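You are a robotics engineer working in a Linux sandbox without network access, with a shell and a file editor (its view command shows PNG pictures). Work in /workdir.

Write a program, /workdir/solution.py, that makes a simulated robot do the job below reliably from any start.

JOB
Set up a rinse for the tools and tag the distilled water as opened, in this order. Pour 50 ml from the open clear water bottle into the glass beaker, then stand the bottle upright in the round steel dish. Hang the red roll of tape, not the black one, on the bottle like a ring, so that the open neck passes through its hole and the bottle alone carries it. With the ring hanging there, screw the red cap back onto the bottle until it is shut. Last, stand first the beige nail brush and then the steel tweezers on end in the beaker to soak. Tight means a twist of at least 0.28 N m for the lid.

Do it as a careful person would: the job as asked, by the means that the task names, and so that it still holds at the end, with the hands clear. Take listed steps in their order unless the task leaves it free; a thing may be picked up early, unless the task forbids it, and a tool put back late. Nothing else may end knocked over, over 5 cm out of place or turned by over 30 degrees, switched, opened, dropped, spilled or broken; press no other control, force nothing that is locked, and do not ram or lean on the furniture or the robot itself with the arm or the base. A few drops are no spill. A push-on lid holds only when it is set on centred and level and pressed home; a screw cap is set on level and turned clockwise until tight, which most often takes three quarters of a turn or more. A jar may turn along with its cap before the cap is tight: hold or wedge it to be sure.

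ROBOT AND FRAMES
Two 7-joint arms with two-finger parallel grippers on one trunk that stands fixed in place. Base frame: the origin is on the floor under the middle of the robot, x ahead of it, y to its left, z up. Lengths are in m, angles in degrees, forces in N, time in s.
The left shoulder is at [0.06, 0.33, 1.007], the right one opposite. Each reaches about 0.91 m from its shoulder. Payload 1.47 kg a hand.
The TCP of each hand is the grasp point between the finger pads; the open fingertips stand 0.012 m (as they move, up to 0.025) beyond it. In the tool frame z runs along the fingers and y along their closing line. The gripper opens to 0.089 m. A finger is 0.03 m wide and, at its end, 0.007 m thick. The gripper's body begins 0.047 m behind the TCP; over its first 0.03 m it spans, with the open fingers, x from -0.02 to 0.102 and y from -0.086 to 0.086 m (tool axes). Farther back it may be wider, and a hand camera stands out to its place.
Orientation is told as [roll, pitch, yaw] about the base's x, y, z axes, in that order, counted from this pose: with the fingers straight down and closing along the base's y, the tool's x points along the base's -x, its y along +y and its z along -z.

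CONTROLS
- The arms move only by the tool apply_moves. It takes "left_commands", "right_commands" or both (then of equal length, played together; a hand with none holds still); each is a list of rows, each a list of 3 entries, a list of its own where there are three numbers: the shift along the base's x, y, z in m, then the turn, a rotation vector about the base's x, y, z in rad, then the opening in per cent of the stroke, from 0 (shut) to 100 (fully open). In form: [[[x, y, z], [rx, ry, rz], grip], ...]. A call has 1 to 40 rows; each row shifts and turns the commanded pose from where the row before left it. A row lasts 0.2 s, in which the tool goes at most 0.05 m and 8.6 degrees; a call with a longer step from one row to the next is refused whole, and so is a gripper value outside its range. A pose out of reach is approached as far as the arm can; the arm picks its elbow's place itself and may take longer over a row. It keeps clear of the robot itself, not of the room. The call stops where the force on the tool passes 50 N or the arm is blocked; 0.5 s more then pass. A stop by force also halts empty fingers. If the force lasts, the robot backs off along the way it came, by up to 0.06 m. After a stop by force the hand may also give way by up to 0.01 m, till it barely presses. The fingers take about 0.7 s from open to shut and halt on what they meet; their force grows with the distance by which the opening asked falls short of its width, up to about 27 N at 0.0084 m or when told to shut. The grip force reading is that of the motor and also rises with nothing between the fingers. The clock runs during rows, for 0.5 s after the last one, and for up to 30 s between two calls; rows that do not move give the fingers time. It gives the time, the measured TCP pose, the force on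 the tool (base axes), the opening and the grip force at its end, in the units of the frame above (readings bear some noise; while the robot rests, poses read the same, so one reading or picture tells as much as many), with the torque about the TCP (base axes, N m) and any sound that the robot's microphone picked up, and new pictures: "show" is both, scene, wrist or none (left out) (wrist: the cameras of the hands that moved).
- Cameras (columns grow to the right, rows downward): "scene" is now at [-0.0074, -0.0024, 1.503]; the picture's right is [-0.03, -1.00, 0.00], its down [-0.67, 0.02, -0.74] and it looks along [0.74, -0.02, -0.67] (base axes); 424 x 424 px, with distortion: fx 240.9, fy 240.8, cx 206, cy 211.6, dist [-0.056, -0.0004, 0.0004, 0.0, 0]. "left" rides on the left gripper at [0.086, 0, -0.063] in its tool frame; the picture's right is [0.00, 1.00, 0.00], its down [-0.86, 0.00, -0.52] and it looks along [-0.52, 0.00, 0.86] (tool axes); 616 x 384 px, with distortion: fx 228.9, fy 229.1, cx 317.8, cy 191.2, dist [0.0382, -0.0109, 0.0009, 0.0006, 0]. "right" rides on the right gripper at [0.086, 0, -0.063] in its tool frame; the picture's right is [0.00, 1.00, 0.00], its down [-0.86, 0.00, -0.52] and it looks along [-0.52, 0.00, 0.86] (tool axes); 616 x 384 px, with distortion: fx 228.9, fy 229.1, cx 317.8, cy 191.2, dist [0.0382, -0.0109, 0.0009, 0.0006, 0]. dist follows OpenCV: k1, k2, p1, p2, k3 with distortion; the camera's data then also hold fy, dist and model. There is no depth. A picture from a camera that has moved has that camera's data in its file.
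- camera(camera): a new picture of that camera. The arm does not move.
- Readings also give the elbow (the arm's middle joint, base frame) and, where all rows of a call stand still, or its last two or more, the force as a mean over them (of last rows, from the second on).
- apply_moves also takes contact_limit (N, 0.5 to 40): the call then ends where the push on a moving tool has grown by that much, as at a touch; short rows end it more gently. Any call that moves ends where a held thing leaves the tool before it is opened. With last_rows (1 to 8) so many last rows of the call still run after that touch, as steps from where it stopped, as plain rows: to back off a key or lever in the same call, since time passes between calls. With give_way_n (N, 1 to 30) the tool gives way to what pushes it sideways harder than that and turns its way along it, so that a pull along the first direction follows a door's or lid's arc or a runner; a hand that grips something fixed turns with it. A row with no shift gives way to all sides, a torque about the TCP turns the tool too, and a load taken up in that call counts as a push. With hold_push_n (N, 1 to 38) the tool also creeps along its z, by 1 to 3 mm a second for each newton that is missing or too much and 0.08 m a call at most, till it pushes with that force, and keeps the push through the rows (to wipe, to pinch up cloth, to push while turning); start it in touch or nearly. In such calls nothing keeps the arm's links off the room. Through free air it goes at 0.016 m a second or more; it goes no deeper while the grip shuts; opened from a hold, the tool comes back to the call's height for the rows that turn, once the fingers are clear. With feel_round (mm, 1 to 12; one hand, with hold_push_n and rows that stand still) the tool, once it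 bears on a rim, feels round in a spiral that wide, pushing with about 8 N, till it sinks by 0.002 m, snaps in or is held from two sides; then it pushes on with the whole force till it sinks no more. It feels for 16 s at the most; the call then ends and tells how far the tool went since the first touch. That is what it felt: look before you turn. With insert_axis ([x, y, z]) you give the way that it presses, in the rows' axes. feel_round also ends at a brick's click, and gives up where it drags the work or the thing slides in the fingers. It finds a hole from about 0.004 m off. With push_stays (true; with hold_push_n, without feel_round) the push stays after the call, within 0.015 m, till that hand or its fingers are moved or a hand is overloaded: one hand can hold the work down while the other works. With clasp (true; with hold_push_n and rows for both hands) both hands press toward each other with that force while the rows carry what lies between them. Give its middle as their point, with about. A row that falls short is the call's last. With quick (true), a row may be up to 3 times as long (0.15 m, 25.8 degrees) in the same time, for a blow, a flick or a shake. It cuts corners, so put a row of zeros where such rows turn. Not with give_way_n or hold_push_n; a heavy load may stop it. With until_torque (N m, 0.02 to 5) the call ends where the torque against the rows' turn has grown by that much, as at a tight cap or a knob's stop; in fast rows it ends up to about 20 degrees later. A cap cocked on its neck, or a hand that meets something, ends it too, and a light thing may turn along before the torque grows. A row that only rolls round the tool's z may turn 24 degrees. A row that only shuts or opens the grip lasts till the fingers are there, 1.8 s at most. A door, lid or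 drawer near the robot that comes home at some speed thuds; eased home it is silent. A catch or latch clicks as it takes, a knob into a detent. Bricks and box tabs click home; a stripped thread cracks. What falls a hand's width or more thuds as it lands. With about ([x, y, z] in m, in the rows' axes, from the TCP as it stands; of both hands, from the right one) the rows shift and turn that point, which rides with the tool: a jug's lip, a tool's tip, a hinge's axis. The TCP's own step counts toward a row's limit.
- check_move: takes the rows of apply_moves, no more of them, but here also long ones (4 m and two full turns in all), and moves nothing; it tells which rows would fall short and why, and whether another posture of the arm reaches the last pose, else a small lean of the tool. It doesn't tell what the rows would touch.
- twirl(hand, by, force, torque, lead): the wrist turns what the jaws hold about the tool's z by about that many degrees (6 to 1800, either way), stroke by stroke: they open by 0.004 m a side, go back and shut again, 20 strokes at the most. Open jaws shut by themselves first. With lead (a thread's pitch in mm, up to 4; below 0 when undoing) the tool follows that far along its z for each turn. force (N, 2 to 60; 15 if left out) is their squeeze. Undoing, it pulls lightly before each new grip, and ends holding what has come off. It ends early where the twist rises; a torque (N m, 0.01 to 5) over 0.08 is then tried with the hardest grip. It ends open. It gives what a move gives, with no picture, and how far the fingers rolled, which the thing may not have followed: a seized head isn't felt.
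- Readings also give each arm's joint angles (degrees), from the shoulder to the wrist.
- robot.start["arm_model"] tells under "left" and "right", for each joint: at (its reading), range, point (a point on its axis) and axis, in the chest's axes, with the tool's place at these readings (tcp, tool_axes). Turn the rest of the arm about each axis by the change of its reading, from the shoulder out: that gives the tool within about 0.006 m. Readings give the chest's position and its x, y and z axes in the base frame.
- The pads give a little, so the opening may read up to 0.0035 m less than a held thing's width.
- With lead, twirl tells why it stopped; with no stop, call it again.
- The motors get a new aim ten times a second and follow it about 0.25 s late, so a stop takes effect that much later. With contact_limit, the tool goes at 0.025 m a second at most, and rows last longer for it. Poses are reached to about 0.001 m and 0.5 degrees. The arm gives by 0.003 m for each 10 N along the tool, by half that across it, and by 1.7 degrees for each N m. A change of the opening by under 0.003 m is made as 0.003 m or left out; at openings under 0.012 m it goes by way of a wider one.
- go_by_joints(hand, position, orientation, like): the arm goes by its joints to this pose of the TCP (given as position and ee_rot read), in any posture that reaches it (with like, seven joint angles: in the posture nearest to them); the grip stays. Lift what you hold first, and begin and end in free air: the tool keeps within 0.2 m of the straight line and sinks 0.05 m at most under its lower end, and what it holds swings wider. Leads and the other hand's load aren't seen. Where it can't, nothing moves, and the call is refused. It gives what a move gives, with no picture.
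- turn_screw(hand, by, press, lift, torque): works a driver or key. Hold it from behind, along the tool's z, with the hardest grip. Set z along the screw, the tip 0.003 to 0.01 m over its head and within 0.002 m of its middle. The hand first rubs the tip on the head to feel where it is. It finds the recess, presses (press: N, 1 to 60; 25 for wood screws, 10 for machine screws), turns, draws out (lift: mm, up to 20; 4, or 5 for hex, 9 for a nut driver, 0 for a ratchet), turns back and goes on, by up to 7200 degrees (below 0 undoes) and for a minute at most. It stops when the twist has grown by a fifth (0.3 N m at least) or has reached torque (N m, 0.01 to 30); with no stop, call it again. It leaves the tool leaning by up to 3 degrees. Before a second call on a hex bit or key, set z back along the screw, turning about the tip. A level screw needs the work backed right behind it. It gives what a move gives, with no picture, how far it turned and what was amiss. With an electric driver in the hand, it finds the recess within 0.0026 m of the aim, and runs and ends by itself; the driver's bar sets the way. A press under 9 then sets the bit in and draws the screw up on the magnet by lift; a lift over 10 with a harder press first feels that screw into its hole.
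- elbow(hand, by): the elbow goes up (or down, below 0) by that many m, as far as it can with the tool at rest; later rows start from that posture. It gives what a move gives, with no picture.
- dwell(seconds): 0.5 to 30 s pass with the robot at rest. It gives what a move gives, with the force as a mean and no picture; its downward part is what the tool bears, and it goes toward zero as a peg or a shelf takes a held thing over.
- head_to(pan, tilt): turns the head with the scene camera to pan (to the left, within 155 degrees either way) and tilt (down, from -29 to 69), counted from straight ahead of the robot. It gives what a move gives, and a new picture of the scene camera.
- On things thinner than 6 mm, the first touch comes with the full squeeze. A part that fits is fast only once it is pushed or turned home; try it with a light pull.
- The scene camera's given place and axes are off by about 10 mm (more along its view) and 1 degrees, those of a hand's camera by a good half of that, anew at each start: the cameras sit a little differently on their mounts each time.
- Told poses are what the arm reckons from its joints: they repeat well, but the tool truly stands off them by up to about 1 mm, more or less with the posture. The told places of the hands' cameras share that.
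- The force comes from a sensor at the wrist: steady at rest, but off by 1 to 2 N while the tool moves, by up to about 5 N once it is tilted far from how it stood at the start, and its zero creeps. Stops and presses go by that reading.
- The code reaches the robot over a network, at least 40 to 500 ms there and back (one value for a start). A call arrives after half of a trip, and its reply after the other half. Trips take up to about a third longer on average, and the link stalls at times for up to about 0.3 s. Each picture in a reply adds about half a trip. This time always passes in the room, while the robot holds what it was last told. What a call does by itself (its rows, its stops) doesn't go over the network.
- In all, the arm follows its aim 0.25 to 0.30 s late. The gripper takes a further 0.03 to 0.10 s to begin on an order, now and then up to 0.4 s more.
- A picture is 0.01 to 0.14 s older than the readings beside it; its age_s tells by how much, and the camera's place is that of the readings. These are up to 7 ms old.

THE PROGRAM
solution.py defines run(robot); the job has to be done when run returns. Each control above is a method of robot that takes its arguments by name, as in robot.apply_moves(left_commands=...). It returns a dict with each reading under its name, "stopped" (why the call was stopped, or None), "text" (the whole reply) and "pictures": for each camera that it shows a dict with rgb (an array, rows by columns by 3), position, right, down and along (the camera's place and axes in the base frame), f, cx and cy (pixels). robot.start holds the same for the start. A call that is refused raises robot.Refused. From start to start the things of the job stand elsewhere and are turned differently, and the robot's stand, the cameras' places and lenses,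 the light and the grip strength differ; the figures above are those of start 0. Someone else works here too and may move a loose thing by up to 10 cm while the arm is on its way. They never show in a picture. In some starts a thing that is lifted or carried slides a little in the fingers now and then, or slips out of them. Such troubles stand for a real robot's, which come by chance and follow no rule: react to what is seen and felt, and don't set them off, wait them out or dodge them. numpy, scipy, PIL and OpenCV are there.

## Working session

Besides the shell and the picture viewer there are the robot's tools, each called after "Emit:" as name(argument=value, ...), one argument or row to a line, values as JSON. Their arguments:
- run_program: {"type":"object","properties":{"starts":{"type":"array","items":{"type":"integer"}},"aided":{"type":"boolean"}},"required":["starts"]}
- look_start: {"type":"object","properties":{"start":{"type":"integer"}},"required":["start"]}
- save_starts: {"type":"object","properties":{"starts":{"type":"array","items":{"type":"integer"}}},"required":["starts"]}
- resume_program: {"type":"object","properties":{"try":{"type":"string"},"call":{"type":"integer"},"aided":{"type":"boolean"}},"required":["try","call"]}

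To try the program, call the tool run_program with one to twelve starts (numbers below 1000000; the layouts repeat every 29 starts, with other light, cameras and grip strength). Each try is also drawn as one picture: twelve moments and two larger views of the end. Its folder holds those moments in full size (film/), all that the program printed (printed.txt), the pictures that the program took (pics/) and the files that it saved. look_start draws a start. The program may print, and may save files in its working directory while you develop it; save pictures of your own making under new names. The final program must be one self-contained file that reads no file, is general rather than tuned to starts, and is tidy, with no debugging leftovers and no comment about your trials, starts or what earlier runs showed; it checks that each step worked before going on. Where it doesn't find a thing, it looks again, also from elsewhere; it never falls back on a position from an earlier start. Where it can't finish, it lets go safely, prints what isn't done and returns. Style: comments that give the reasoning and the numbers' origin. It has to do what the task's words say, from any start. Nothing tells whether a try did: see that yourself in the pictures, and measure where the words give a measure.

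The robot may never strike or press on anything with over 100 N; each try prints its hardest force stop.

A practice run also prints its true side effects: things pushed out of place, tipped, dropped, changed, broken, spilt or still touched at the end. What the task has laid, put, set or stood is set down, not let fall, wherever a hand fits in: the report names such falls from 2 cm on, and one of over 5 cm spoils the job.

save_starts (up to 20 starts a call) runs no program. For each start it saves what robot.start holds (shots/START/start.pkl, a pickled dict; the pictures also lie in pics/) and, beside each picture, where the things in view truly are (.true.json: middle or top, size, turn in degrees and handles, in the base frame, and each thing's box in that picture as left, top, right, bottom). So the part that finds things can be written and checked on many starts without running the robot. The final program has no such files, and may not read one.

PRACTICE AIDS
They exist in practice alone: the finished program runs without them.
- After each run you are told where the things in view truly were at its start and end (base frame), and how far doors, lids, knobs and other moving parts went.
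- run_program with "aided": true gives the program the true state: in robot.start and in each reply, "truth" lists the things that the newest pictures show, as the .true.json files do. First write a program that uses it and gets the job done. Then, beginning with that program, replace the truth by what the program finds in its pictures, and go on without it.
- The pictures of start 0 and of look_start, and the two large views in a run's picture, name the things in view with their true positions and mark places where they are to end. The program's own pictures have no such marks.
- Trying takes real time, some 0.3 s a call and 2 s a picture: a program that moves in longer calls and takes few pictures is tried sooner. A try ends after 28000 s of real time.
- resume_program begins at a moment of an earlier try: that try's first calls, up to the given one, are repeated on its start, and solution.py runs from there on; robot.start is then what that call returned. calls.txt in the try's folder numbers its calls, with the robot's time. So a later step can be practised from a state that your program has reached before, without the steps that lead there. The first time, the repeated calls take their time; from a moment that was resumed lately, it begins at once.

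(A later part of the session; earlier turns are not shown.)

```bash
cd /workdir; cat src/e_hand.py
```

```text
# ----------------------------------------------------------------------------------- the hands

LEVER = 0.155                # from the wrist's sensor to the TCP


def rows_through(poses, opening, step=0.04, degrees=7.5):
    """Rows for straight moves through the poses. Each move begins and ends at half speed."""
    rows = []
    for a, b in zip(poses, poses[1:]):
        shift, spin = difference(a, b)
        count = int(np.ceil(max(np.linalg.norm(shift) / step,
                                np.degrees(np.linalg.norm(spin)) / degrees, 1e-6)))
        shares = np.r_[0.5, np.ones(count - 1), 0.5] / count if count > 1 else [1.0]
        rows += [[(share * shift).tolist(), (share * spin).tolist(), opening / STROKE * 100]
                 for share in shares]
    return rows


class Hand:
    """One arm with its gripper and its camera, and what it holds."""

    def __init__(self, cell, name):
        self.cell, self.name = cell, name
        self.arm, self.eye = Arm(cell.readings, name), Eye()
        self.opening = STROKE    # as last asked for
        self.holds = None        # the kind of thing that it carries
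        self.grasp = None        # that thing's pose in tool axes
        self.way_out = []        # the poses that lead back from close work into free air

    def read(self, key):
        return np.array(self.cell.readings[f'{self.name}_{key}'])

    @property
    def tool(self):
        return pose(self.read('position'), from_angles(self.read('ee_rot')))

    @property
    def width(self):
        return float(self.read('gripper_width'))

    @property
    def posture(self):
        return np.radians(self.read('joint angles'))

    @property
    def thing(self):
        return self.tool @ self.grasp

    @property
    def load(self):
        return placed(self.grasp, np.array(self.holds.spheres)) if self.holds else NO_SPHERES

    @property
    def spheres(self):
        """All of the arm, without its load."""
        return np.vstack([placed(self.tool, np.vstack([PALM, finger_spheres(self.width)])),
                          self.arm.links(self.posture)])

    def carrying(self, place):
        """The tool's pose that puts the held thing in this place."""
        return place @ inverse(self.grasp)

    def leg(self, tool, near=()):
        return Leg(tool, self.width if self.holds else self.opening, self.load, near)

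    def upright(self, axis, azimuth):
        """Axes for the held thing: upright, and turned to give a tool axis this bearing."""
        return turn(UP, azimuth - bearing(inverse(self.grasp)[:3, axis]))

    def command(self, control, **arguments):
        """Call a control that moves the arm, and see that the load is still there afterwards."""
        reply = self.cell.call(control, **arguments)
        grip = GRIPS.get(self.holds)
        if grip and self.width < max(grip.width - 2 * grip.tolerance, 0.001):
            self.cell.slipped(self)
        return reply

    def play(self, rows, **options):
        """Play rows, 40 to a call. Returns why they were stopped, or None."""
        for first in range(0, len(rows), 40):
            reply = self.command('apply_moves', **{f'{self.name}_commands': rows[first:first + 40]},
                                 **options)
            if reply['stopped']:
                return reply['stopped']
        return None

    def move(self, *poses, opening=None, **pace):
        """Move in straight lines through free air."""
        if opening is not None:
            self.opening = opening
        poses = poses or [self.tool]
        stopped = self.play(rows_through([self.tool, *poses], self.opening, **pace))
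        shift, spin = difference(self.tool, poses[-1])
        if stopped or np.linalg.norm(shift) > 0.008 or np.linalg.norm(spin) > 0.06:
            raise Trouble(f'the {self.name} hand did not get there: {stopped or "out of reach"}')

    def touch(self, target, force=2, step=0.002):
        """Move toward a pose until something pushes back. Returns how far short that was."""
        way = unit(difference(self.tool, target)[0])
        self.play(rows_through([self.tool, target], self.opening, step), contact_limit=force)
        return difference(self.tool, target)[0] @ way

    def can_reach(self, poses):
        rows = rows_through([self.tool, *poses], self.opening, step=9, degrees=360)
        try:
            reply = self.cell.call('check_move', **{f'{self.name}_commands': rows})
        except Refusal:
            return False
        return f'{self.name} hand would fall short' not in reply

    def seize(self, kind):
        """Shut the fingers, and make sure by their width that they have the thing."""
        self.move(opening=0)
        if abs(self.width - GRIPS[kind].width) > GRIPS[kind].tolerance:
            found = self.width
            self.move(opening=GRIPS[kind].opening)
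            raise Trouble(f'the fingers shut to {found * 1000:.0f} mm, not on the {kind.name}')

    def release(self, opening):
        self.holds = None
        self.move(opening=opening)

    def back_out(self):
        poses, self.way_out = self.way_out, []
        if poses:
            self.move(*poses, step=0.025, degrees=5)

    def view(self, reply):
        return View(reply['pictures'][self.name], self.eye, self.tool, self.width)

    def look(self):
        """Take a picture, and see in it how the load now lies in the fingers."""
        view = self.view(self.cell.call('camera', camera=self.name))
        if self.holds is BOTTLE:
            self.follow_collar(view)
        if self.holds and self.holds.outlines:
            # Between two flat pads a thing can only slide, and turn about their closing line. A
            # turn can look much like a slide, and of the bottle too little shows to fit it anew
            # each time: so the simpler guess wins unless another fits clearly better.
            guise = self.cell.guise(self.holds)
            fits = [(fit(looks, [view], self.thing, np.array([slide, slide / 5, slide, 0, pitch, 0]),
                         self.tool @ pose(0.012 * UP), slack=0.008), bonus)
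                    for looks in (BRUSH_ON_SIDE if guise in BRUSH_ON_SIDE else [guise])
                    for slide, pitch, bonus in ((0, 0, 0.35 * (self.holds is BOTTLE)),
                                                (0.005, 0, 0.2), (0.005, 0.1, 0))]
            (place, support), _ = max(fits, key=lambda f: f[0][1] + f[1])
            if support > 0.4:
                self.grasp = inverse(self.tool) @ place
        return view

    def follow_collar(self, view):
        """The bottle can slide far without any change of width, until it swivels by its shoulder."""
        slid = sag(view, self.thing)
        if slid is not None and abs(slid) > 0.004:            # less may be the camera's own error
            self.grasp = self.grasp @ pose(-slid * UP)
        if slid is None or inverse(self.grasp)[2, 3] > SHOULDER_H - 0.005:
            raise Loose('the bottle has slid down in the fingers')

    def weight(self):
        """The load of a level tool in N, good to some 0.05 N.

        It is taken from the torque about the wrist's sensor, as the force's zero jumps three times
        as much whenever the arm moves.
        """
        weights = []
        for _ in range(4):
            self.command('dwell', seconds=0.5)
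            along = self.tool[:3, 2]
            torque = self.read('torque') + np.cross(LEVER * along, self.read('ft_force'))
            weights.append(torque @ np.cross(UP, along) / LEVER)
        return np.mean(weights)


@dataclass
class Grip:
    """How a kind of thing is taken."""
    opening: float           # of the fingers on their way to it
    width: float             # what they read once shut on it: its size less the pads' give
    tolerance: float
    stages: tuple            # where the hand stops to look: (back along the tool, up)
    lift: float = 0.055      # enough to clear the clutter


GRIPS = {BOTTLE: Grip(STROKE, 0.0704, 0.005, ((0.11, 0.13), (0.09, 0.04), (0.06, 0)), 0.12),
         TAPE: Grip(STROKE, 0.061, 0.004, ((0.13, 0), (0.035, 0))),
         CAP: Grip(0.06, 0.0346, 0.003, ((0.13, 0), (0.035, 0))),
         NAIL_BRUSH: Grip(0.06, 0.036, 0.003, ((0.09, 0.06), (0.04, 0.01))),
         STEEL_TWEEZERS: Grip(0.03, 0.006, 0.0045, ((0.07, 0.05), (0.02, 0.01)))}   # on edge or flat
GRASP_H = 0.14               # on the bottle, high enough for the camera to see its collar


def side_grasps(height, best):
    return [(abs(azimuth - best) / 100, pose(height * UP, axes_from(heading(azimuth), UP)))
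            for azimuth in range(-30, 91, 10)]


def top_grasps(kind, clearance):
    height = tip_reach(GRIPS[kind].width) + clearance
    return [(0, pose(height * UP, from_angles([0, 0, yaw]))) for yaw in range(0, 360, 15)]


def end_grasp(kind, length, end, tilt, camera, depth, clearance):
    """A grasp on one end of a lying tool, tilted so that the hand stays out of the beaker.

    The fingertips reach `depth` along the tool. With camera = 1 the camera faces its free end.
    """
    inward, (cos, sin, _) = -end * X, heading(tilt)
    axes = axes_from(cos * inward - sin * UP, camera * (sin * inward + cos * UP))
    corners = np.array([[x, 0, tip_reach(GRIPS[kind].width)] for x in (-0.015, 0.015)]) @ axes.T
    return pose((depth - length / 2 - (corners @ inward).max()) * inward
                + (clearance - corners[:, 2].min()) * UP, axes)


def tipping_grasps(kind, guise):
    """Grasps from which the hand can swing 85 degrees over a round thing, and tip it away from itself.

    Over the bench it can lean by 57 degrees with its camera above it, and by 28 with the camera below.
    The fingertips end 3 mm short of the side that is going to be down.
    """
    reach, _, top = guise.body.max(0)
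    return [(0, pose(axes=turn(UP, yaw))
             @ end_grasp(kind, 0, -1, tilt, camera, reach - 0.003, max(top / 2 - 0.02, 0.003)))
            for yaw in range(0, 360, 180 if guise.long else 30) for tilt, camera in ((33, 1), (62, -1))]


def rough_grasps(kind, guise):
    """Grasps from all sides, good enough to carry a thing a short way."""
    if kind is BOTTLE:
        return side_grasps(GRASP_H, 30)
    if kind.long:
        frames = [pose(x * X, turn(X, roll)) for x in (-0.03, 0, 0.025) for roll in (0, -20, 20)]
    else:
        frames = [pose(axes=turn(UP, yaw)) for yaw in range(0, 180, 180 if guise.long else 20)]
    clearances, grasps = (0.001,) if kind is STEEL_TWEEZERS else (0.002, TWEEZERS[2] + 0.004), []
    for frame, tilt, camera, clearance in product(frames, range(50, 131, 20), (1, -1), clearances):
        tool = frame @ end_grasp(kind, 0, 1, tilt, camera, 0.012, 0)
        tips = placed(tool, finger_spheres(GRIPS[kind].opening))
        rise = max(clearance - 0.002 - (tips[:, 2] - tips[:, 3]).min(), clearance)
        grasps.append((lean(frame) / 20 + abs(tilt - 90) / 100 + 30 * clearance, shifted(tool, rise * UP)))
    return grasps


# ------------------------------------------------------------------- the robot at its workbench

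# Four views for each hand (TCP; roll, pitch, yaw). They overlap, and they differ in all three
# angles, which the calibration needs; the fingertips stay 6 cm over the bottle.
SURVEY = {'left': [([0.54, 0.42, 1.07], [0, 0, 50]), ([0.56, 0.34, 1.10], [-18, 25, 30]),
                   ([0.58, 0.20, 1.08], [22, 0, 15]), ([0.52, 0.14, 1.10], [0, 0, 0])],
          'right': [([0.52, -0.08, 1.10], [0, 0, 5]), ([0.58, -0.16, 1.08], [-22, 0, -10]),
                    ([0.55, -0.34, 1.07], [0, 0, -45]), ([0.56, -0.30, 1.10], [18, 25, -25])]}


class Cell:
    """Both hands, and where the things were last seen."""

    def __init__(self, robot):
        self.robot, self.readings = robot, dict(robot.start)
        self.hands = self.left, self.right = [Hand(self, name) for name in HANDS]
        self.places = {}         # of the things that stand on their own
        self.lost = {}           # where a missing thing was last
        self.guises = {}         # how those look that were found again
        self.delivered = set()   # the things that have been let go of where they belong
        self.blocked = []        # the grasps on whose way the fingers met something
        self.area, self.overview = REACH, []

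    def call(self, control, **arguments):
        try:
            reply = getattr(self.robot, control)(**arguments)
        except self.robot.Refused as refusal:
            raise Refusal(f'{control} was refused: {refusal}') from refusal
        self.readings.update(reply)
        return reply

    def other(self, hand):
        return self.right if hand is self.left else self.left

    def guise(self, kind):
        return self.guises.get(kind, kind)

    def lose(self, kind, place):
        self.places.pop(kind, None)
        self.lost[kind] = place[:3, 3]

    def slipped(self, hand):
        """Note where a hand's load has gone, and end the step."""
        kind, place, hand.holds = hand.holds, hand.thing, None
        if kind is BOTTLE and lean(place) < 15:
            # It has slid straight down. Fingers that have caught its neck lower it to the bench.
            self.places[kind] = pose([*place[:2, 3], BENCH])
            if hand.width > MOUTH_R:
                hand.touch(at_height(hand.tool, BENCH + SHOULDER_H), step=0.004)
            hand.way_out = [backed(hand.tool, 0.1, 0.03)]
        else:
            self.lose(kind, place)
        raise Trouble(f'the {kind.name} slipped out of the fingers')

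    # Moving

    def planner(self, hand):
        columns = {kind: np.array([[*apply(place, x * X)[:2], radius, place[2, 3] + height]
                                   for x, radius, height in kind.columns])
                   for kind, place in self.places.items()}
        other = self.other(hand)
        return Planner(hand.arm, np.vstack([other.spheres, placed(other.tool, other.load)]),
                       columns, self.area[0], NO_SPHERES if hand.holds is BOTTLE else hand.load)

    def go(self, hand, options, purpose):
        """Move to the first pose of the best option that can be carried through; return it."""
        hand.back_out()
        planner = self.planner(hand)
        rated = planner.shortlist(options)
        for swings in range(1 if hand.holds is BOTTLE else 5):
            ways = sorted(planner.by_rows(hand.tool, hand.posture, rated), key=lambda way: way.cost)
            way = next((way for way in ways[:12]
                        if hand.can_reach(way.via + [leg.tool for leg in way.option.legs])), None)
            # An open bottle is never swung, and nothing else is while the rows do well enough.
            if hand.holds is not BOTTLE and (not way or way.cost > rated[0][0] + 1.3 + 2 * swings):
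                better = sorted((other for other in planner.by_joints(hand.tool, hand.posture, rated)
                                 if not way or other.cost < way.cost), key=lambda way: way.cost)
                if any(self.swing(hand, planner, other.posture) for other in better[:12]):
< truncated lines 322-354 >
... else -1
        if hand.tool[1, 3] * side > 0.4 and hand.tool[2, 3] > 1.05 and not hand.way_out:
            return
        options = [Option([hand.leg(pose([x, side * y, z], axes))])
                   for x, y, z in ((0.46, 0.48, 1.12), (0.56, 0.44, 1.1))
                   for axes in [turn(UP, side * a) @ hand.tool[:3, :3] for a in (-30, 0, 30, 60)]
                   + [from_angles([0, 0, side * a]) for a in (0, 50) if hand.holds is not BOTTLE]]
        self.go(hand, options, 'to its side')

    # Seeing

    def survey(self):
        """Look the bench over, calibrate the cameras on it, and find what can be found."""
        views = [hand.view(self.readings) for hand in self.hands]
        for stop in range(4):
            rows = [rows_through([hand.tool, pose(position, from_angles(angles))], STROKE)
                    for hand in self.hands for position, angles in [SURVEY[hand.name][stop]]]
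            length = max(map(len, rows)) + 2                   # two still rows, for sharp pictures
            left, right = (r + [[[0, 0, 0], [0, 0, 0], 100]] * (length - len(r)) for r in rows)
            reply = self.call('apply_moves', left_commands=left, right_commands=right, show='wrist')
            views += [hand.view(reply) for hand in self.hands]
        if calibrate(views) < 200:
            raise Trouble('the pictures share too few points to calibrate the cameras')
        learn_wood(views)
        self.overview = views[2:]
        self.area = bench_area(self.overview)
        for kind in KINDS:
            place = find(kind, [self.clear_view(view, kind) for view in self.overview], self.area)
            if place is not None:
                self.places[kind] = place

    def clear_view(self, view, kind=None):
        """The view without the loads, the other arm and, if another kind is sought, the bottle.

        Its red collar could pass for the cap, and its water's edge for the beaker's rim.
        """
        bodies = [placed(hand.tool, hand.load) for hand in self.hands if hand.holds]
        if view not in self.overview:
            bodies += [sphere[None] for hand in self.hands if hand.eye is not view.eye
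                       for sphere in hand.spheres]
        if kind not in (None, BOTTLE) and BOTTLE in self.places:
            ends = np.array([[0, 0, 0.04, BOTTLE_R], [0, 0, 0.215, 0.036]])
            bodies.append(placed(self.places[BOTTLE], ends))
        return view.without(bodies)

    def watch(self, hand, point, distances=(0.28, 0.36, 0.45, 0.55), steep=1.0):
        """Bring a hand's camera to face a point, and look. `steep` favours views from above."""
        planner, options = self.planner(hand), []
        for yaw, pitch, distance in product(range(0, 360, 30), (-14, 5, 25), distances):
            axes = from_angles([0, pitch, yaw])          # the camera then looks 45 to 84 degrees down
            along = axes @ [-0.52, 0, 0.86]
            eye = point - distance * along
            options.append(Option([Leg(pose(eye - axes @ [0.086, 0, -0.063], axes), STROKE)],
                                  4 * distance + steep * (1 + along[2]) + planner.blindness(eye, point)))
        self.go(hand, options, 'to look')
        return hand.look()

    def where(self, kind):
        """A thing's place. If it is not known, look for it from one place after another."""
        if kind in self.places:
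            return self.places[kind]
        (front, right), (_, left) = self.area
        spots = [np.array([front + 0.15, y, BENCH]) for y in np.linspace(right + 0.12, left - 0.12, 6)]
        if kind in self.lost:
            last = np.r_[self.lost[kind][:2], BENCH]
            spots = [last] + sorted(spots, key=lambda spot: np.linalg.norm(spot - last))
        views, found = [], []
        floor = BENCH + DISH_FLOOR * (kind is BOTTLE and kind in self.delivered)
        while spots and not any(clearness > 1.7 for clearness, _, _ in found):
            spot, free = spots.pop(0), [hand for hand in self.hands if not hand.holds]
            hand = min(free, key=lambda hand: np.linalg.norm(hand.arm.points[0] - spot))
            try:
                self.park(self.other(hand))
                # Until the bottle is found, the hand has to stay above wherever it may be.
                high = BOTTLE not in self.places and self.right.holds is not BOTTLE
                view = self.watch(hand, spot, (0.5, 0.6) if high else (0.34, 0.42, 0.5, 0.6),
                                  4 * kind.steep)
            except Trouble:
                continue
            views.append(self.clear_view(view, kind))
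            # Only from above is it plain which way up a thing lies.
            new = [(merit / np.prod(guise.least) * (steepness ** 4 if kind in GUISES else 1), place, guise)
                   for guise in GUISES.get(kind, [kind])
                   for merit, place in finds(guise, views[-2:], self.area, floor)
                   for steepness in [unit(view.camera[:3, 3] - place[:3, 3])[2]]]
            if new and not found:                 # if that was doubtful, the next look goes straight at it
                spots.insert(0, max(new, key=lambda f: f[0])[1][:3, 3])
            found += new
        if not found:
            raise Trouble(f'found no {kind.name} anywhere')
        _, self.places[kind], self.guises[kind] = max(found, key=lambda f: f[0])
        return self.places[kind]

    def confirm(self, kind, view, trust=1.0):
        """Bring a thing's place up to date; if it is far off, the plan that led here is void.

        `trust` is the view's share in the new place. A slanting view may be 5 mm off, and a glimpse
        of a short piece of the outline can tell only that the thing is still there.
        """
        before, guise = self.places[kind], self.guise(kind)
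        place = track(guise, [self.clear_view(view, kind)], before)
        if place is None:
            self.lose(kind, before)
            raise Trouble(f'lost sight of the {kind.name}')
        if guise.long and guise.outlines and not guise.lopsided and place[:3, 0] @ before[:3, 0] < 0:
            place = place @ pose(axes=turn(UP, 180))                       # its ends look alike
        if apart(place, before) > MOVED or (guise.long and place[:3, 0] @ before[:3, 0] < 0.98):
            self.places[kind] = place
            raise Trouble(f'the {kind.name} had been moved')
        self.places[kind] = shifted(place, (1 - trust) * difference(place, before)[0])
        return self.places[kind]

    def glance(self, view):
        """Notice if an obstacle near the hand has been moved, before the hand can hit it.

        The view was not chosen to show it, so only a clear sighting counts.
        """
        for kind in (BOTTLE, BEAKER, DISH, BLACK_TAPE):
            if kind in self.places and apart(self.places[kind], view.tool) < 0.35:
                before = self.places[kind]
                place = track(kind, [self.clear_view(view, kind)], before, doubt=2)
                if place is not None and apart(place, before) > MOVED:
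                    self.places[kind] = place
                    raise Trouble(f'the {kind.name} had been moved')

    def verify(self, kind, hand, place, seen, failure, from_here=True):
        """Look at a thing that has been let go of: from where the hand is, then from above."""
        if from_here and seen(hand.look()):
            return
        for distances in ((0.2, 0.26), (0.32, 0.4)):
            if seen(self.watch(hand, place[:3, 3], distances, 10 * kind.steep)):
                return
        self.delivered.discard(kind)
        self.lose(kind, place)
        raise Trouble(failure)

    # Taking things

    def reach_for(self, hand, kind, *how):
        """Close in on a thing. If it is hemmed in, first set it down somewhere with more room."""
        try:
            self.close_in(hand, kind, *how)
        except NoWay:
            self.close_in(hand, kind, rough_grasps(kind, self.guise(kind)))
            self.lift(hand, kind)
            self.put_down(hand)
            self.close_in(hand, kind, *how)

    def close_in(self, hand, kind, grasps, then=lambda tool: []):
        """Put the open fingers round a thing, looking on the way.

        `grasps` are (cost, the tool's pose in the thing's axes); `then` gives legs that have to be
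        possible afterwards.
        """
        place, grip = self.where(kind), GRIPS[kind]
        self.park(self.other(hand))
        corner = place[:2, 3] - 0.1
        wood = bench_map(self.overview, bare, BENCH, np.array([corner, corner + 0.2]))[0]
        options = []
        for cost, grasp in grasps:
            tool = place @ grasp
            tips = placed(tool, finger_spheres(grip.opening))
            tips = tips[(tips[:, 2] < BENCH + CLUTTER) & (tips[:, 0] > self.area[0, 0] + 0.005)]
            if len(tips):                         # the fingertips should come down on bare wood
                cost += 1 - sample(wood, (tips[:, :2] - corner) / CELL).mean()
            cost += 1.5 * sum(apart(tool, other) < 0.015 and abs(tool[:3, 1] @ other[:3, 1]) > 0.85
                              for other in self.blocked)
            legs = [Leg(backed(tool, *stage), grip.opening, near=(kind,))
                    for stage in (*grip.stages, (0, 0))]
            legs[0].near = ()
            options.append(Option(legs + then(tool), cost, grasp))
        grasp = self.go(hand, options, f'to the {kind.name}').note
        hand.way_out = [hand.tool]
        for stage in (*grip.stages[1:], None):
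            view = hand.look()
            tool = self.confirm(kind, view) @ grasp
            self.glance(view)
            if stage:
                hand.move(backed(tool, *stage), step=0.03)
        if hand.touch(tool, force=4, step=0.005) > 0.004:
            self.blocked.append(tool)
            raise Trouble(f'the fingers met something on their way to the {kind.name}')

    def lift(self, hand, kind):
        """Take the thing that lies between the fingers, and raise it."""
        try:
            hand.seize(kind)
        except Trouble:
            if kind in GUISES:                    # it may lie otherwise than it seemed to
                self.lose(kind, self.places[kind])
            raise
        place = self.places.pop(kind)
        hand.holds, hand.grasp = kind, inverse(hand.tool) @ place
        hand.way_out = [shifted(hand.tool, GRIPS[kind].lift * UP)]
        hand.back_out()
        try:
            hand.look()
        except Loose:
            self.lower(hand, hand.carrying(place), place[2, 3])
            raise

    def take(self, hand, kind, grasps):
        if hand.holds is not kind:
            self.reach_for(hand, kind, grasps)
            self.lift(hand, kind)

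    def set_upright(self, hand, kind):
        """A round thing that has toppled is tipped over until it stands.

        On its side the cap does not show which end is which. If it comes to lie on its head, two
        more turns the same way set it up.
        """
        onward = np.zeros(3)
        for _ in range(5):
            if hand.holds is not kind:
                self.where(kind)
            if self.guise(kind) is kind:
                return
            onward = self.tip(hand, kind, onward * self.guise(kind).long)
        raise Trouble(f'the {kind.name} could not be set upright')

    def tip(self, hand, kind, onward):
        """Set a thing down again on its next side, not tipping it against `onward`. Returns which way."""
        guise = self.guise(kind)
        if hand.holds is not kind:
            self.take(hand, kind, [(cost, grasp) for cost, grasp in tipping_grasps(kind, guise)
                                   if (self.places[kind] @ grasp)[:3, 2] @ onward >= 0])
        tipped = turn(unit(np.cross(UP, inverse(hand.grasp)[:3, 2])), 85)      # gravity does the rest
        body = guise.body @ tipped.T
        self.put_down(hand, pose([*-body[:, :2].mean(0), -body[:, 2].min()], tipped))
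        self.lose(kind, self.places[kind])
        return -hand.tool[:3, 2] * [1, 1, 0]

    def free_spots(self, hand):
        """The best places for a hand's load: bare wood, away from the other things, and near."""
        wood = cv2.blur(bench_map(self.overview, bare, BENCH, self.area)[0], (5, 5)) > 0.5
        room = cv2.distanceTransform(np.pad(wood, 1).astype(np.uint8), cv2.DIST_L2, 5) * CELL
        spots = []
        for row, column in 15 * np.argwhere(room[::15, ::15] > 0.6 * hand.holds.radius):
            spot = pose([*(self.area[0] + CELL * np.array([column, row])), BENCH])
            # The hand that takes it up again needs room too; it comes from a little to the right.
            wrist = shifted(spot, -0.15 * heading(bearing(spot[:3, 3] - hand.arm.points[0]) + 25))
            gap = min((apart(point, place) - kind.radius for kind, place in self.places.items()
                       for point in ([spot, wrist] if kind in (BOTTLE, BEAKER) else [spot])), default=1)
            cramped = max(hand.holds.radius + 0.02 - room[row, column], 0)
            far = max(apart(spot, pose(hand.arm.points[0])) - 0.55, 0)
            cost = 50 * cramped + 10 * (max(0.2 - gap, 0) + far) + 2 * apart(spot, hand.tool)
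            spots.append((cost, spot))
        return sorted(spots, key=lambda spot: spot[0])[:12]

    def put_down(self, hand, lying=np.eye(4)):
        """Set the load down on the bench, turned by `lying`; the tweezers with their tips away."""
        kind, grip, options = hand.holds, GRIPS[hand.holds], []
        with suppress(NoWay):
            self.park(self.other(hand))
        for cost, spot in self.free_spots(hand):
            outward = bearing(spot[:3, 3] - hand.arm.points[0])
            for yaw in ((-25, 0, 25, 180) if kind.long else range(0, 360, 30)):
                tool, again = (hand.carrying(spot @ pose(axes=turn(UP, outward + yaw)) @ how)
                               for how in (lying, np.eye(4)))
                legs = [hand.leg(shifted(tool, grip.lift * UP)), hand.leg(tool, (kind,))]
                legs += [Leg(backed(p, *grip.stages[0]), grip.opening, near=(kind,))
                         for p in (tool, again)]
                options.append(Option(legs, cost + 2 * (kind is STEEL_TWEEZERS and yaw == 180), tool))
        self.lower(hand, self.go(hand, options, f'to put the {kind.name} down').note)

    def lower(self, hand, tool, floor=BENCH):
        """Let the load down until it rests, which it should with the tool in this pose; let go of it."""
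        kind, grip = hand.holds, GRIPS[hand.holds]
        hand.way_out = [hand.tool]
        hand.move(shifted(tool, 0.04 * UP), step=0.025)
        if hand.touch(shifted(tool, -0.008 * UP), step=0.004) > 0.022:
            raise Trouble(f'the {kind.name} met something on its way down')
        self.places[kind] = at_height(hand.thing, floor)
        hand.way_out = [backed(hand.tool, *grip.stages[0])]
        hand.release(grip.opening)
        hand.back_out()
```

```bash
cd /workdir; cat src/c_find.py
```

```text
# ------------------------------------------------------------------------------ finding things
# A thing is found in two steps. Its cues are correlated with a map of the bench, made from all
# views at the cue's height; then its outlines are fitted to the edges in each picture.

def ramp(value, low, high):
    return np.clip((value - low) / (high - low), 0, 1)


# Against the bench's colour, red things have a redness near 0.5, the label's stripe -0.5 and the
# brush 0.13. Steel has a yellowness near -0.1, the brush 0.12 and the floor over 0.2.
def red(view):
    return ramp(view.redness, 0.2, 0.35)


def dark_red(view):
    """The cap's inside has 0.4 to 0.6 of the red that the wood has; its top has 0.9 or more."""
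    level = cv2.blur(view.colour[..., 0], (3, 3))
    dark = ramp(-level / (cv2.dilate(level, np.ones((25, 25))) + 0.05), -0.75, -0.6)
    return cv2.erode(dark * ramp(view.redness, 0.08, 0.2), np.ones((4, 4)))      # less its shaded side


def thin_red(view):
    return cv2.dilate(ramp(view.redness, 0.1, 0.22), np.ones((3, 3)))


def thin_teal(view):
    return cv2.dilate(ramp(-view.redness, 0.11, 0.2), np.ones((3, 3)))


def steel(view):
    return ramp(-view.yellowness, 0.03, 0.07) * ramp(-abs(view.redness), -0.16, -0.11)


def black(view):
    """Black tape has the tint of steel, and half the brightness of wood."""
    return steel(view) * ramp(-view.grey, -0.8, -0.65)


def beige(view):
    return (ramp(view.redness, 0.04, 0.08) * ramp(-view.redness, -0.28, -0.21)
            * ramp(view.redness - view.yellowness, -0.1, -0.05))


def bristly(view):
    return ramp(cv2.blur(view.thin_dark, (5, 5)), 0.025, 0.06)


def smooth_beige(view):
    return beige(view) * (1 - bristly(view))


def streak(view):
    return ramp(view.thin_dark, 0.05, 0.25)


def bare(view):
    tint = np.maximum(abs(view.redness), abs(view.yellowness))
    return ramp(-tint, -0.06, -0.035) * ramp(view.grey, 0.35, 0.5) * (1 - streak(view))


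def ring(inner, outer):
    return lambda u, v: (np.hypot(u, v) >= inner) & (np.hypot(u, v) <= outer)


def slab(length, width, aside=0.0):
    return lambda u, v: (abs(u) <= length / 2) & (abs(v - aside) <= width / 2)


def border(length, width, thickness):
    return lambda u, v: (slab(length + 2 * thickness, width + 2 * thickness)(u, v)
                         & ~slab(length, width)(u, v))


def cylinder(radius, low, top):
    return np.vstack([circle(radius, low), circle(radius, top)])


def rounded(length, width, radius, z):
    arc = circle(radius, z, 20) @ turn(UP, 9)
    return arc + np.sign(arc) * [length / 2 - radius, width / 2 - radius, 0]


@dataclass(eq=False)
class Outline:
    """The silhouette of a convex body, as an edge or as a line in one of a View's images."""
    body: np.ndarray
    image: str
    contrast: float          # the least that counts; below 0 where the image rises outward
    search: callable = edge_offsets
    tolerance: float = 0.0012
    hidden_by: np.ndarray = None    # another convex body; the part that it overlaps is left out
    steepest: float = 90.0          # degrees over the thing's own level from which it still shows


@dataclass(eq=False)
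class Kind:
    name: str
    least: tuple             # the cue score and the outline support that it must reach
    cues: list               # (feature, height, a region that has it, a region that has not)
    outlines: list
    columns: list            # what it fills when it stands: (place along its x, radius, height)
    spheres: list = ()       # what it fills when it is carried
    shading: tuple = ()      # for want of outlines: an image, and how dark and wide it shows along its x
    long: bool = False       # whether it has a heading, along its x
    lopsided: bool = False   # whether its cues differ between its left and its right
    steep: int = 1           # 1 if it shows best from above, -1 if aslant
    leftmost: float = 1.0    # the y beyond which the hand that needs it could not take it

    @property
    def radius(self):
        return max(abs(x) + radius for x, radius, _ in self.columns)

    @property
    def body(self):
        return self.outlines[0].body


def red_body(radius, low, top, **more):
    return Outline(cylinder(radius, low, top), 'red_level', 0.05, **more)


# The red outlines show up to 1 mm inside the true size, as the sides shade off toward them.
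BOTTLE = Kind(
    'bottle', (0.17, 0.5),
    [(thin_red, COLLAR_TOP - 0.001, ring(0.014, 0.018), ring(0.026, 0.032)),
     (thin_teal, LABEL_TOP - 0.002, ring(0.035, 0.040), ring(0.054, 0.060))],
    [red_body(COLLAR_R, COLLAR_LOW, COLLAR_TOP, hidden_by=cylinder(0.0155, COLLAR_TOP + 0.002, BOTTLE_H)),
     # The label's top edge has its teal inside on the far half, and outside on the near half.
     # From above, the bottle's shoulder refracts it out of sight.
     *(Outline(circle(LABEL_R, LABEL_TOP, 60), 'red_level', side * 0.02, steepest=62,
               hidden_by=cylinder(LABEL_R, LABEL_TOP + side * 0.005, LABEL_TOP + side * 0.03))
       for side in (-1, 1))],
    [(0, BOTTLE_R, 0.18), (0, TAPE_R, 0.225), (0, CAP_R, BOTTLE_H + 0.006)],
    [[0, 0, h, BOTTLE_R] for h in (0.04, 0.07, 0.1, 0.13, SHOULDER_H)]
    + [[0, 0, 0.195, 0.023], [0, 0, 0.226, 0.018]] + [[*p, 0.01] for p in circle(0.029, 0.01, 8)],
    steep=-1)
BEAKER = Kind(
    'beaker', (0.25, 0.65),
    [(streak, BEAKER_H, ring(0.033, 0.036), ring(0.026, 0.030)),
     (streak, BEAKER_H, ring(0.033, 0.036), ring(0.040, 0.044))],
    [Outline(np.vstack([circle(0.0348, BEAKER_H), circle(0.0344, 0.093), [0.0384, 0, 0.094]]),
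             'grey', 0.15, line_offsets, tolerance=0.0025)],                     # rim and spout
    [(0, BEAKER_R + 0.003, BEAKER_H)])
DISH = Kind(
    'dish', (0.3, 0.55),
    [(steel, DISH_H - 0.01, ring(0, 0.064), ring(0.082, 0.095))],
    [Outline(circle(DISH_R, DISH_H, 60), 'warm_level', -0.03)],
    [(0, DISH_R, DISH_H)])
TAPE = Kind(
    'red tape', (0.2, 0.55),
    [(red, TAPE_H, ring(0.023, 0.029), ring(0, 0.015)),
     (red, TAPE_H, ring(0.023, 0.029), ring(0.046, 0.052))],
    [red_body(0.0306, 0.0005, TAPE_H), Outline(circle(TAPE_CORE_R, TAPE_H), 'red_level', -0.05)],
    [(0, TAPE_R, TAPE_H)],
    [[*p, 0.011] for p in circle(0.022, TAPE_H / 2, 8)])
BLACK_TAPE = replace(                                        # it is only ever in the way
    TAPE, name='black tape', least=(0.4, 0.55),
    cues=[(black, *cue[1:]) for cue in TAPE.cues],
    outlines=[Outline(TAPE.body, 'grey', -0.1), Outline(circle(TAPE_CORE_R, TAPE_H), 'grey', 0.1)])
CAP = Kind(
    'cap', (0.35, 0.55),
    [(red, CAP_H, ring(0, 0.015), ring(0.023, 0.029))],
    [Outline(np.vstack([circle(0.017), circle(0.0161, 0.0208), circle(0.0151, CAP_H)]),
             'red_level', 0.05)],
    [(0, CAP_R, CAP_H)],
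    [[0, 0, CAP_H / 2, 0.019]])
NAIL_BRUSH = Kind(
    'nail brush', (0.22, 0.65),
    [(beige, 0.03, slab(0.088, 0.030), border(0.105, 0.048, 0.008)),
     (smooth_beige, 0.03, slab(0.07, 0.016), border(0.105, 0.048, 0.008))],
    [Outline(np.vstack([rounded(0.0942, 0.0354, 0.0126, z) for z in (0.017, 0.031)]
                       + [rounded(0.09, 0.0312, 0.0105, BRUSH[2])]), 'red_level', 0.02)],
    [(x, 0.02, BRUSH[2]) for x in (-0.03, -0.01, 0.01, 0.03)],
    [[x, 0, BRUSH[2] / 2, 0.021] for x in (-0.03, -0.01, 0.01, 0.03)], long=True)
STEEL_TWEEZERS = Kind(                                       # their x points to the tips
    'tweezers', (0.4, 0.68),
    [(streak, 0.004, slab(0.1, 0.007), border(0.14, 0.02, 0.006)),
     (bare, 0.004, slab(0.1, 0.008, 0.015), slab(0.1, 0.005)),
     (bare, 0.004, slab(0.1, 0.008, -0.015), slab(0.1, 0.005))],
    [],
    [(x, 0.008, TWEEZERS[2]) for x in np.linspace(-0.055, 0.055, 8)],
    [[x, 0, TWEEZERS[2] / 2, 0.007] for x in np.linspace(-0.054, 0.054, 7)],
    ('shade', [0.26, 0.43, 0.44, 0.33, 0.11], [3.8, 4.4, 5.1, 5.8, 6.4]), long=True, leftmost=0.25)
KINDS = (BOTTLE, BEAKER, DISH, TAPE, CAP, NAIL_BRUSH, STEEL_TWEEZERS, BLACK_TAPE)


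def turned_over(kind, axes, height, cues, **more):
    """How a thing looks when it lies turned about its middle, with that at this height."""
    frame = pose(height * UP, axes) @ pose(-kind.columns[0][2] / 2 * UP)
    outline = replace(kind.outlines[0], body=apply(frame, kind.body))
    return replace(kind, cues=cues, outlines=[outline], **more)


# After a fall the brush may lie on its back, or on its side: leaning on its bristles, or square.
# Either way it fills the same room and can be taken as it is. The round things have to be set up.
BRUSH_ON_BACK = turned_over(NAIL_BRUSH, turn(X, 180), BRUSH[2] / 2,
                            [(beige, 0.014, slab(0.088, 0.030), border(0.105, 0.048, 0.008)),
                             (bristly, 0.025, slab(0.07, 0.016), border(0.125, 0.07, 0.008))])
BRUSH_ON_SIDE = [turned_over(NAIL_BRUSH, turn(X, roll), BRUSH[2] / 2,
                             [(beige, 0.03, slab(0.086, 0.014, -0.006), border(0.105, 0.056, 0.008)),
                              (bristly, 0.022, slab(0.074, 0.012, 0.012), slab(0.08, 0.01, -0.007))],
                             lopsided=True) for roll in (77, 90)]
TAPE_ON_EDGE = turned_over(TAPE, turn(Y, 90), TAPE_R,
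                           [(red, TAPE_R, slab(0.016, 0.056), border(0.04, 0.08, 0.008))], long=True)
CAP_ON_SIDE = turned_over(CAP, turn(Y, 90), 0.0165,
                          [(red, CAP_R, slab(0.02, 0.03), border(0.034, 0.046, 0.006))], long=True)
CAP_ON_HEAD = turned_over(CAP, turn(Y, 180), CAP_H / 2,
                          [(dark_red, CAP_H, ring(0, 0.013), ring(0.023, 0.029))], least=(0.22, 0.55))
FLAT_TWEEZERS = replace(STEEL_TWEEZERS, least=(0.3, 0.68),
                        cues=[(steel, 0.004, slab(0.09, 0.006), border(0.14, 0.016, 0.006))],
                        shading=('warmth', [0.3, 0.3, 0.3, 0.26, 0.12], [3.1, 3.7, 3.7, 2.6, 2.1]))
GUISES = {NAIL_BRUSH: (NAIL_BRUSH, BRUSH_ON_BACK, *BRUSH_ON_SIDE), TAPE: (TAPE, TAPE_ON_EDGE),
          CAP: (CAP, CAP_ON_SIDE, CAP_ON_HEAD), STEEL_TWEEZERS: (STEEL_TWEEZERS, FLAT_TWEEZERS)}

CELL = 0.002
MOVED = 0.015                                                # three times what a slanting view may be off
REACH = np.array([[0.36, -0.76], [0.88, 0.76]])              # the area in which the hands can work


def bench_map(views, feature, height, area):
    """A feature on a level plane, averaged over the views, and where it was seen at all."""
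    columns, rows = np.ceil((area[1] - area[0]) / CELL).astype(int)
    cells = np.array([[CELL, 0, area[0, 0]], [0, CELL, area[0, 1]], [0, 0, height], [0, 0, 1]])
    grid = np.stack([*np.meshgrid(np.arange(columns), np.arange(rows)),
                     np.ones((rows, columns))], -1).astype(np.float32)
    total, weights = np.zeros((2, rows, columns), np.float32)
    for view in views:
        warp = view.lens @ inverse(view.camera)[:3] @ cells
        value, clear = (cv2.warpPerspective(image, warp, (columns, rows),
                                            flags=cv2.INTER_LINEAR | cv2.WARP_INVERSE_MAP)
                        for image in (feature(view), view.clear))
        depth = grid @ warp[2].astype(np.float32)
        weight = clear * (depth > 0.02) / np.maximum(depth, 0.1) ** 2     # near views are sharper
        total += value * weight
        weights += weight
    return total / (weights + 1e-6), (weights > 0.5).astype(np.float32)


def candidates(kind, views, area, floor=BENCH, count=3):
    """The poses within the area at which the kind's cues fit best, with their scores."""
    area = np.minimum(area, [1, kind.leftmost]) + [[-0.1], [0.1]]
    maps = {cue[:2]: None for cue in kind.cues}
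    for feature, height in maps:
        value, seen = bench_map(views, feature, floor + height, area)
        maps[feature, height] = value / np.maximum(cv2.blur(seen, (15, 15)), 0.6)
    x, y = np.meshgrid(*[np.arange(-48, 49) * CELL] * 2)
    headings, scores = np.arange(0, 360 if kind.lopsided else 180, 6) if kind.long else [0], []
    for angle in headings:
        c, s, _ = heading(angle)
        score = 1.0
        for feature, height, *regions in kind.cues:
            has, lacks = (region(c * x + s * y, c * y - s * x) for region in regions)
            kernel = (has / has.sum() - lacks / lacks.sum()).astype(np.float32)
            rim = min(np.argmax(kernel.any(0)), np.argmax(kernel.any(1)),
                      np.argmax(kernel.any(0)[::-1]), np.argmax(kernel.any(1)[::-1]))
            contrast = cv2.filter2D(maps[feature, height], -1, kernel[rim:97 - rim, rim:97 - rim])
            score = score * np.maximum(contrast[50:-50, 50:-50], 0)
        scores.append(score)
    best, which = np.max(scores, 0) ** (1 / len(kind.cues)), np.argmax(scores, 0)
    found = []
    for _ in range(count):
        row, column = np.unravel_index(np.argmax(best), best.shape)
        place = area[0] + 0.1 + CELL * np.array([column, row])
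        found.append((best[row, column], pose([*place, floor], turn(UP, headings[which[row, column]]))))
        cv2.circle(best, (int(column), int(row)), 20, -1, -1)
    return found


def silhouette(view, body):
    """Points along the outline that a convex body shows, their pixels and outward normals."""
    # The outline is taken in a camera turned toward the body, as part of it may be out of view.
    eye = view.camera[:3, 3]
    local = (body - eye) @ axes_from(body.mean(0) - eye, view.camera[:3, 0])
    flat = view.lens[0, 0] * local[:, :2] / np.maximum(local[:, 2:], 0.005)
    a = cv2.convexHull(flat.astype(np.float32), returnPoints=False)[:, 0]
    b = np.roll(a, -1)
    lengths = np.linalg.norm(flat[b] - flat[a], axis=1)
    ends = np.cumsum(lengths)
    marks = np.linspace(0, ends[-1], int(np.clip(ends[-1] / 3, 24, 100)), endpoint=False)
    side = np.searchsorted(ends, marks, 'right')
    edges = body[b[side]] - body[a[side]]
    points = body[b[side]] - ((ends[side] - marks) / lengths[side])[:, None] * edges
    pixels = view.project(points)
    return points, pixels, unit(view.project(points + 0.01 * edges) - pixels)[:, ::-1] * [1, -1]


def sight(view, outline, place, slack):
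    """Look for an outline in a picture, up to `slack` from where it should be.

    Returns its visible points, the pixels found for them, their normals times the trust in each,
    and three amounts of outline: that found in its place, that visible, and the least worth trusting.
    """
    points, pixels, normals = silhouette(view, apply(place, outline.body))
    depth = apply(inverse(view.camera), points)[:, 2]
    visible = (depth > 0.02) & (np.min([sample(view.clear, pixels + d * normals)[:, 0]
                                        for d in (-2, 2)], 0) > 0.99)
    if outline.hidden_by is not None:
        hull = cv2.convexHull(view.project(apply(place, outline.hidden_by)).astype(np.float32))
        visible &= [cv2.pointPolygonTest(hull, tuple(p), False) < 0 for p in pixels]
    toward_camera = unit(apply(inverse(place), view.camera[:3, 3]) - outline.body.mean(0))
    if not visible.any() or toward_camera[2] > heading(outline.steepest)[1]:
        return None
    whole, points, pixels, normals = len(points), points[visible], pixels[visible], normals[visible]
    scale = view.lens[0, 0] / depth[visible]                             # px to the metre
    reach = round(np.clip(max(slack, outline.tolerance, 0.002) * scale.mean(), 2.5, 25) * 2) / 2
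    image = np.sign(outline.contrast, dtype=np.float32) * getattr(view, outline.image)
    offsets, strength = outline.search(image, pixels, normals, reach, scale)
    found = strength > abs(outline.contrast)
    trust = found / np.sqrt(1 + (offsets / (0.35 * reach)) ** 2)
    hits = found & (abs(offsets) < np.maximum(1.5, outline.tolerance * scale))
    return (points, pixels + offsets[:, None] * normals, normals * trust[:, None],
            scale.mean() * np.array([hits.sum(), len(hits), min(0.3 * whole, 13)]))


def fit(kind, views, guess, spread, about=None, slack=0.006):
    """Fit a thing's outlines to the pictures, starting up to `slack` off.

    `spread` is how far the pose may differ from the guess (shifts, then turns in rad) in the
    frame `about`. Returns the pose and the share of the visible outline that was found on it.
    """
    about = guess if about is None else about
    x = np.zeros(6)

    def changed(x):
        return about @ nudge(x) @ inverse(about) @ guess

    for share in (1, 0.6, 0.3, 0.15, 0):
        now = changed(x)
        sightings = [(view, *seen) for view in views for outline in kind.outlines
                     for seen in [sight(view, outline, now, slack * share)] if seen]
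        if not sightings:
            return guess, 0.0
        x = gauss_newton(lambda x: np.concatenate(
            [((view.project(apply(changed(x) @ inverse(now), points)) - target) * normals).sum(1)
             for view, points, target, normals, _ in sightings]), x, np.maximum(spread, 1e-6))
    hits, shown, least = np.array([seen[-1] for seen in sightings]).T
    return changed(x), hits.sum() / max(shown.sum(), least.max())


def match_tweezers(kind, views, guess):
    """Place the tweezers by their shade, as their thin shiny arms have no outline to rely on.

    They show as a dark spindle that begins abruptly at the closed end and fades toward the tips.
    Returns the pose and a support: the tweezers correlate with that spindle by 0.95 or more,
    other thin dark things by 0.92 at the most.
    """
    u, v = np.meshgrid(np.arange(-100, 101), np.arange(-40, 41))         # mm along and across
    points = apply(guess, np.stack([u, v, np.full(u.shape, 4)], -1) / 1000)
    total, weights = np.zeros((2, *u.shape), np.float32)
    image, darkness, width = kind.shading
    for view in views:
        pixels = view.project(points)
        shade = cv2.GaussianBlur(sample(getattr(view, image), pixels), (0, 0), 1)
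        around = cv2.morphologyEx(shade, cv2.MORPH_CLOSE, np.ones((25, 1)))
        on_wood = ramp(around / max(np.median(around[30:-30]), 0.05), 0.6, 0.8)   # not beyond its edge
        weight = (cv2.erode(sample(view.clear, pixels), np.ones((5, 5)))
                  / np.linalg.norm(view.camera[:3, 3] - guess[:3, 3]) ** 4)
        total += weight * on_wood * np.clip((around - shade) / (abs(around) + 0.05), 0, 0.7)
        weights += weight
    u, v, found = u[20:-20, 25:-25], v[20:-20, 25:-25], []
    stations = [-56, -28, 0, 28, 56]
    for angle in [*range(-10, 11), *range(170, 191)]:
        c, s, _ = heading(angle)
        along, across = c * u + s * v, c * v - s * u
        spindle = (np.interp(along, [-65, *stations, 64], [0, *darkness, 0])
                   * np.exp(-0.5 * (across / np.interp(along, stations, width)) ** 2)).astype(np.float32)
        likeness = cv2.matchTemplate(total / (weights + 1e-6), spindle, cv2.TM_CCOEFF_NORMED)
        _, best, _, (column, row) = cv2.minMaxLoc(likeness)
        found.append((best, angle, (column - 25) / 1000, (row - 20) / 1000))
    best, angle, x, y = max(found)
    return guess @ pose([x, y, 0], turn(UP, angle)), ramp(best, 0.8, 1)


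def sag(view, bottle):
    """How far a held bottle has slid toward its foot, read from its collar's near side; or None.

    The collar scores 0.44 or more, and whatever else is red 0.14 at the most.
    """
    band = circle(COLLAR_R, (COLLAR_LOW + COLLAR_TOP) / 2, 72)
    band = band[band[:, :2] @ unit(apply(inverse(bottle), view.camera[:3, 3])[:2]) > 0.6 * COLLAR_R]
    sags = np.arange(-0.01, 0.065, 0.0005)
    scores = sample(red(view), view.project(apply(bottle, band - sags[:, None, None] * UP))).mean(1)
    scores = np.convolve(scores, np.ones(7) / 7, 'same')                 # as wide as the collar
    return sags[np.argmax(scores)] if scores.max() > 0.3 else None


def refine(kind, views, guess):
    """Fit a thing that rests on a level surface, at the height of the guess."""
    if kind.shading:
        return match_tweezers(kind, views, guess)
    place, support = fit(kind, views, guess, np.array([0.01, 0.01, 0, 0, 0, 0.1 * kind.long]))
    if kind is BEAKER and support > 0.2:         # its spout may point any way, and matters no further
        place, support = max((fit(kind, views, pose(guess[:3, 3], turn(UP, angle)),
                                  np.array([0.01, 0.01, 0, 0, 0, 0.1])) for angle in range(0, 360, 30)),
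                             key=lambda fitted: fitted[1])
        place = pose(place[:3, 3])
    return place, support


def finds(kind, views, area, floor=BENCH):
    """The places at which both a kind's cues and its outlines are there, each with its merit."""
    for score, guess in candidates(kind, views, area, floor):
        if score > kind.least[0]:
            place, support = refine(kind, views, guess)
            if support > kind.least[1]:
                yield score * support, place


def find(kind, views, area, floor=BENCH, doubt=1):
    """Where the thing stands, or None. With `doubt`, its merit has to be so many times the least."""
    merit, place = max(finds(kind, views, area, floor), key=lambda found: found[0], default=(0, None))
    return place if merit > doubt * np.prod(kind.least) else None


def track(kind, views, before, doubt=1):
    """Where a thing is that was last seen at `before`, or None."""
    place, support = refine(kind, views, before)
    if apart(place, before) > MOVED:             # an outline alone may have slid along the line of sight
        support = 0
    if support >= kind.least[1]:
        return place
    # Someone may move a thing by up to 10 cm. If it is nowhere else, a poor view of it will do.
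    elsewhere = find(kind, views, before[:2, 3] + [[-0.13], [0.13]], before[2, 3], doubt)
    return place if elsewhere is None and support >= 0.7 * kind.least[1] else elsewhere


def bench_area(views):
    """The corners of the bench's front part, where there is bare wood and so room for things."""
    wood = bench_map(views, bare, BENCH, REACH)[0] > 0.5
    front = np.argmax(wood.mean(0) > 0.3)
    rows = np.nonzero(wood[:, front + 10:front + 100].mean(1) > 0.3)[0]
    low = REACH[0] + CELL * np.array([front, rows[0]])
    return np.array([low, [min(low[0] + 0.36, REACH[1, 0]), REACH[0, 1] + CELL * rows[-1]]])
```

```bash
cd /workdir; cat runs/030_start343/printed.txt | cut -c1-170 | head -190
```

```text
pour 50 ml into the beaker: lost sight of the beaker
pour 50 ml into the beaker: the bottle has slid down in the fingers
pour 50 ml into the beaker: the bottle has slid down in the fingers
pour 50 ml into the beaker: the bottle has slid down in the fingers
pour 50 ml into the beaker: lost sight of the beaker
pour 50 ml into the beaker: lost sight of the beaker
poured 54 ml
done
```

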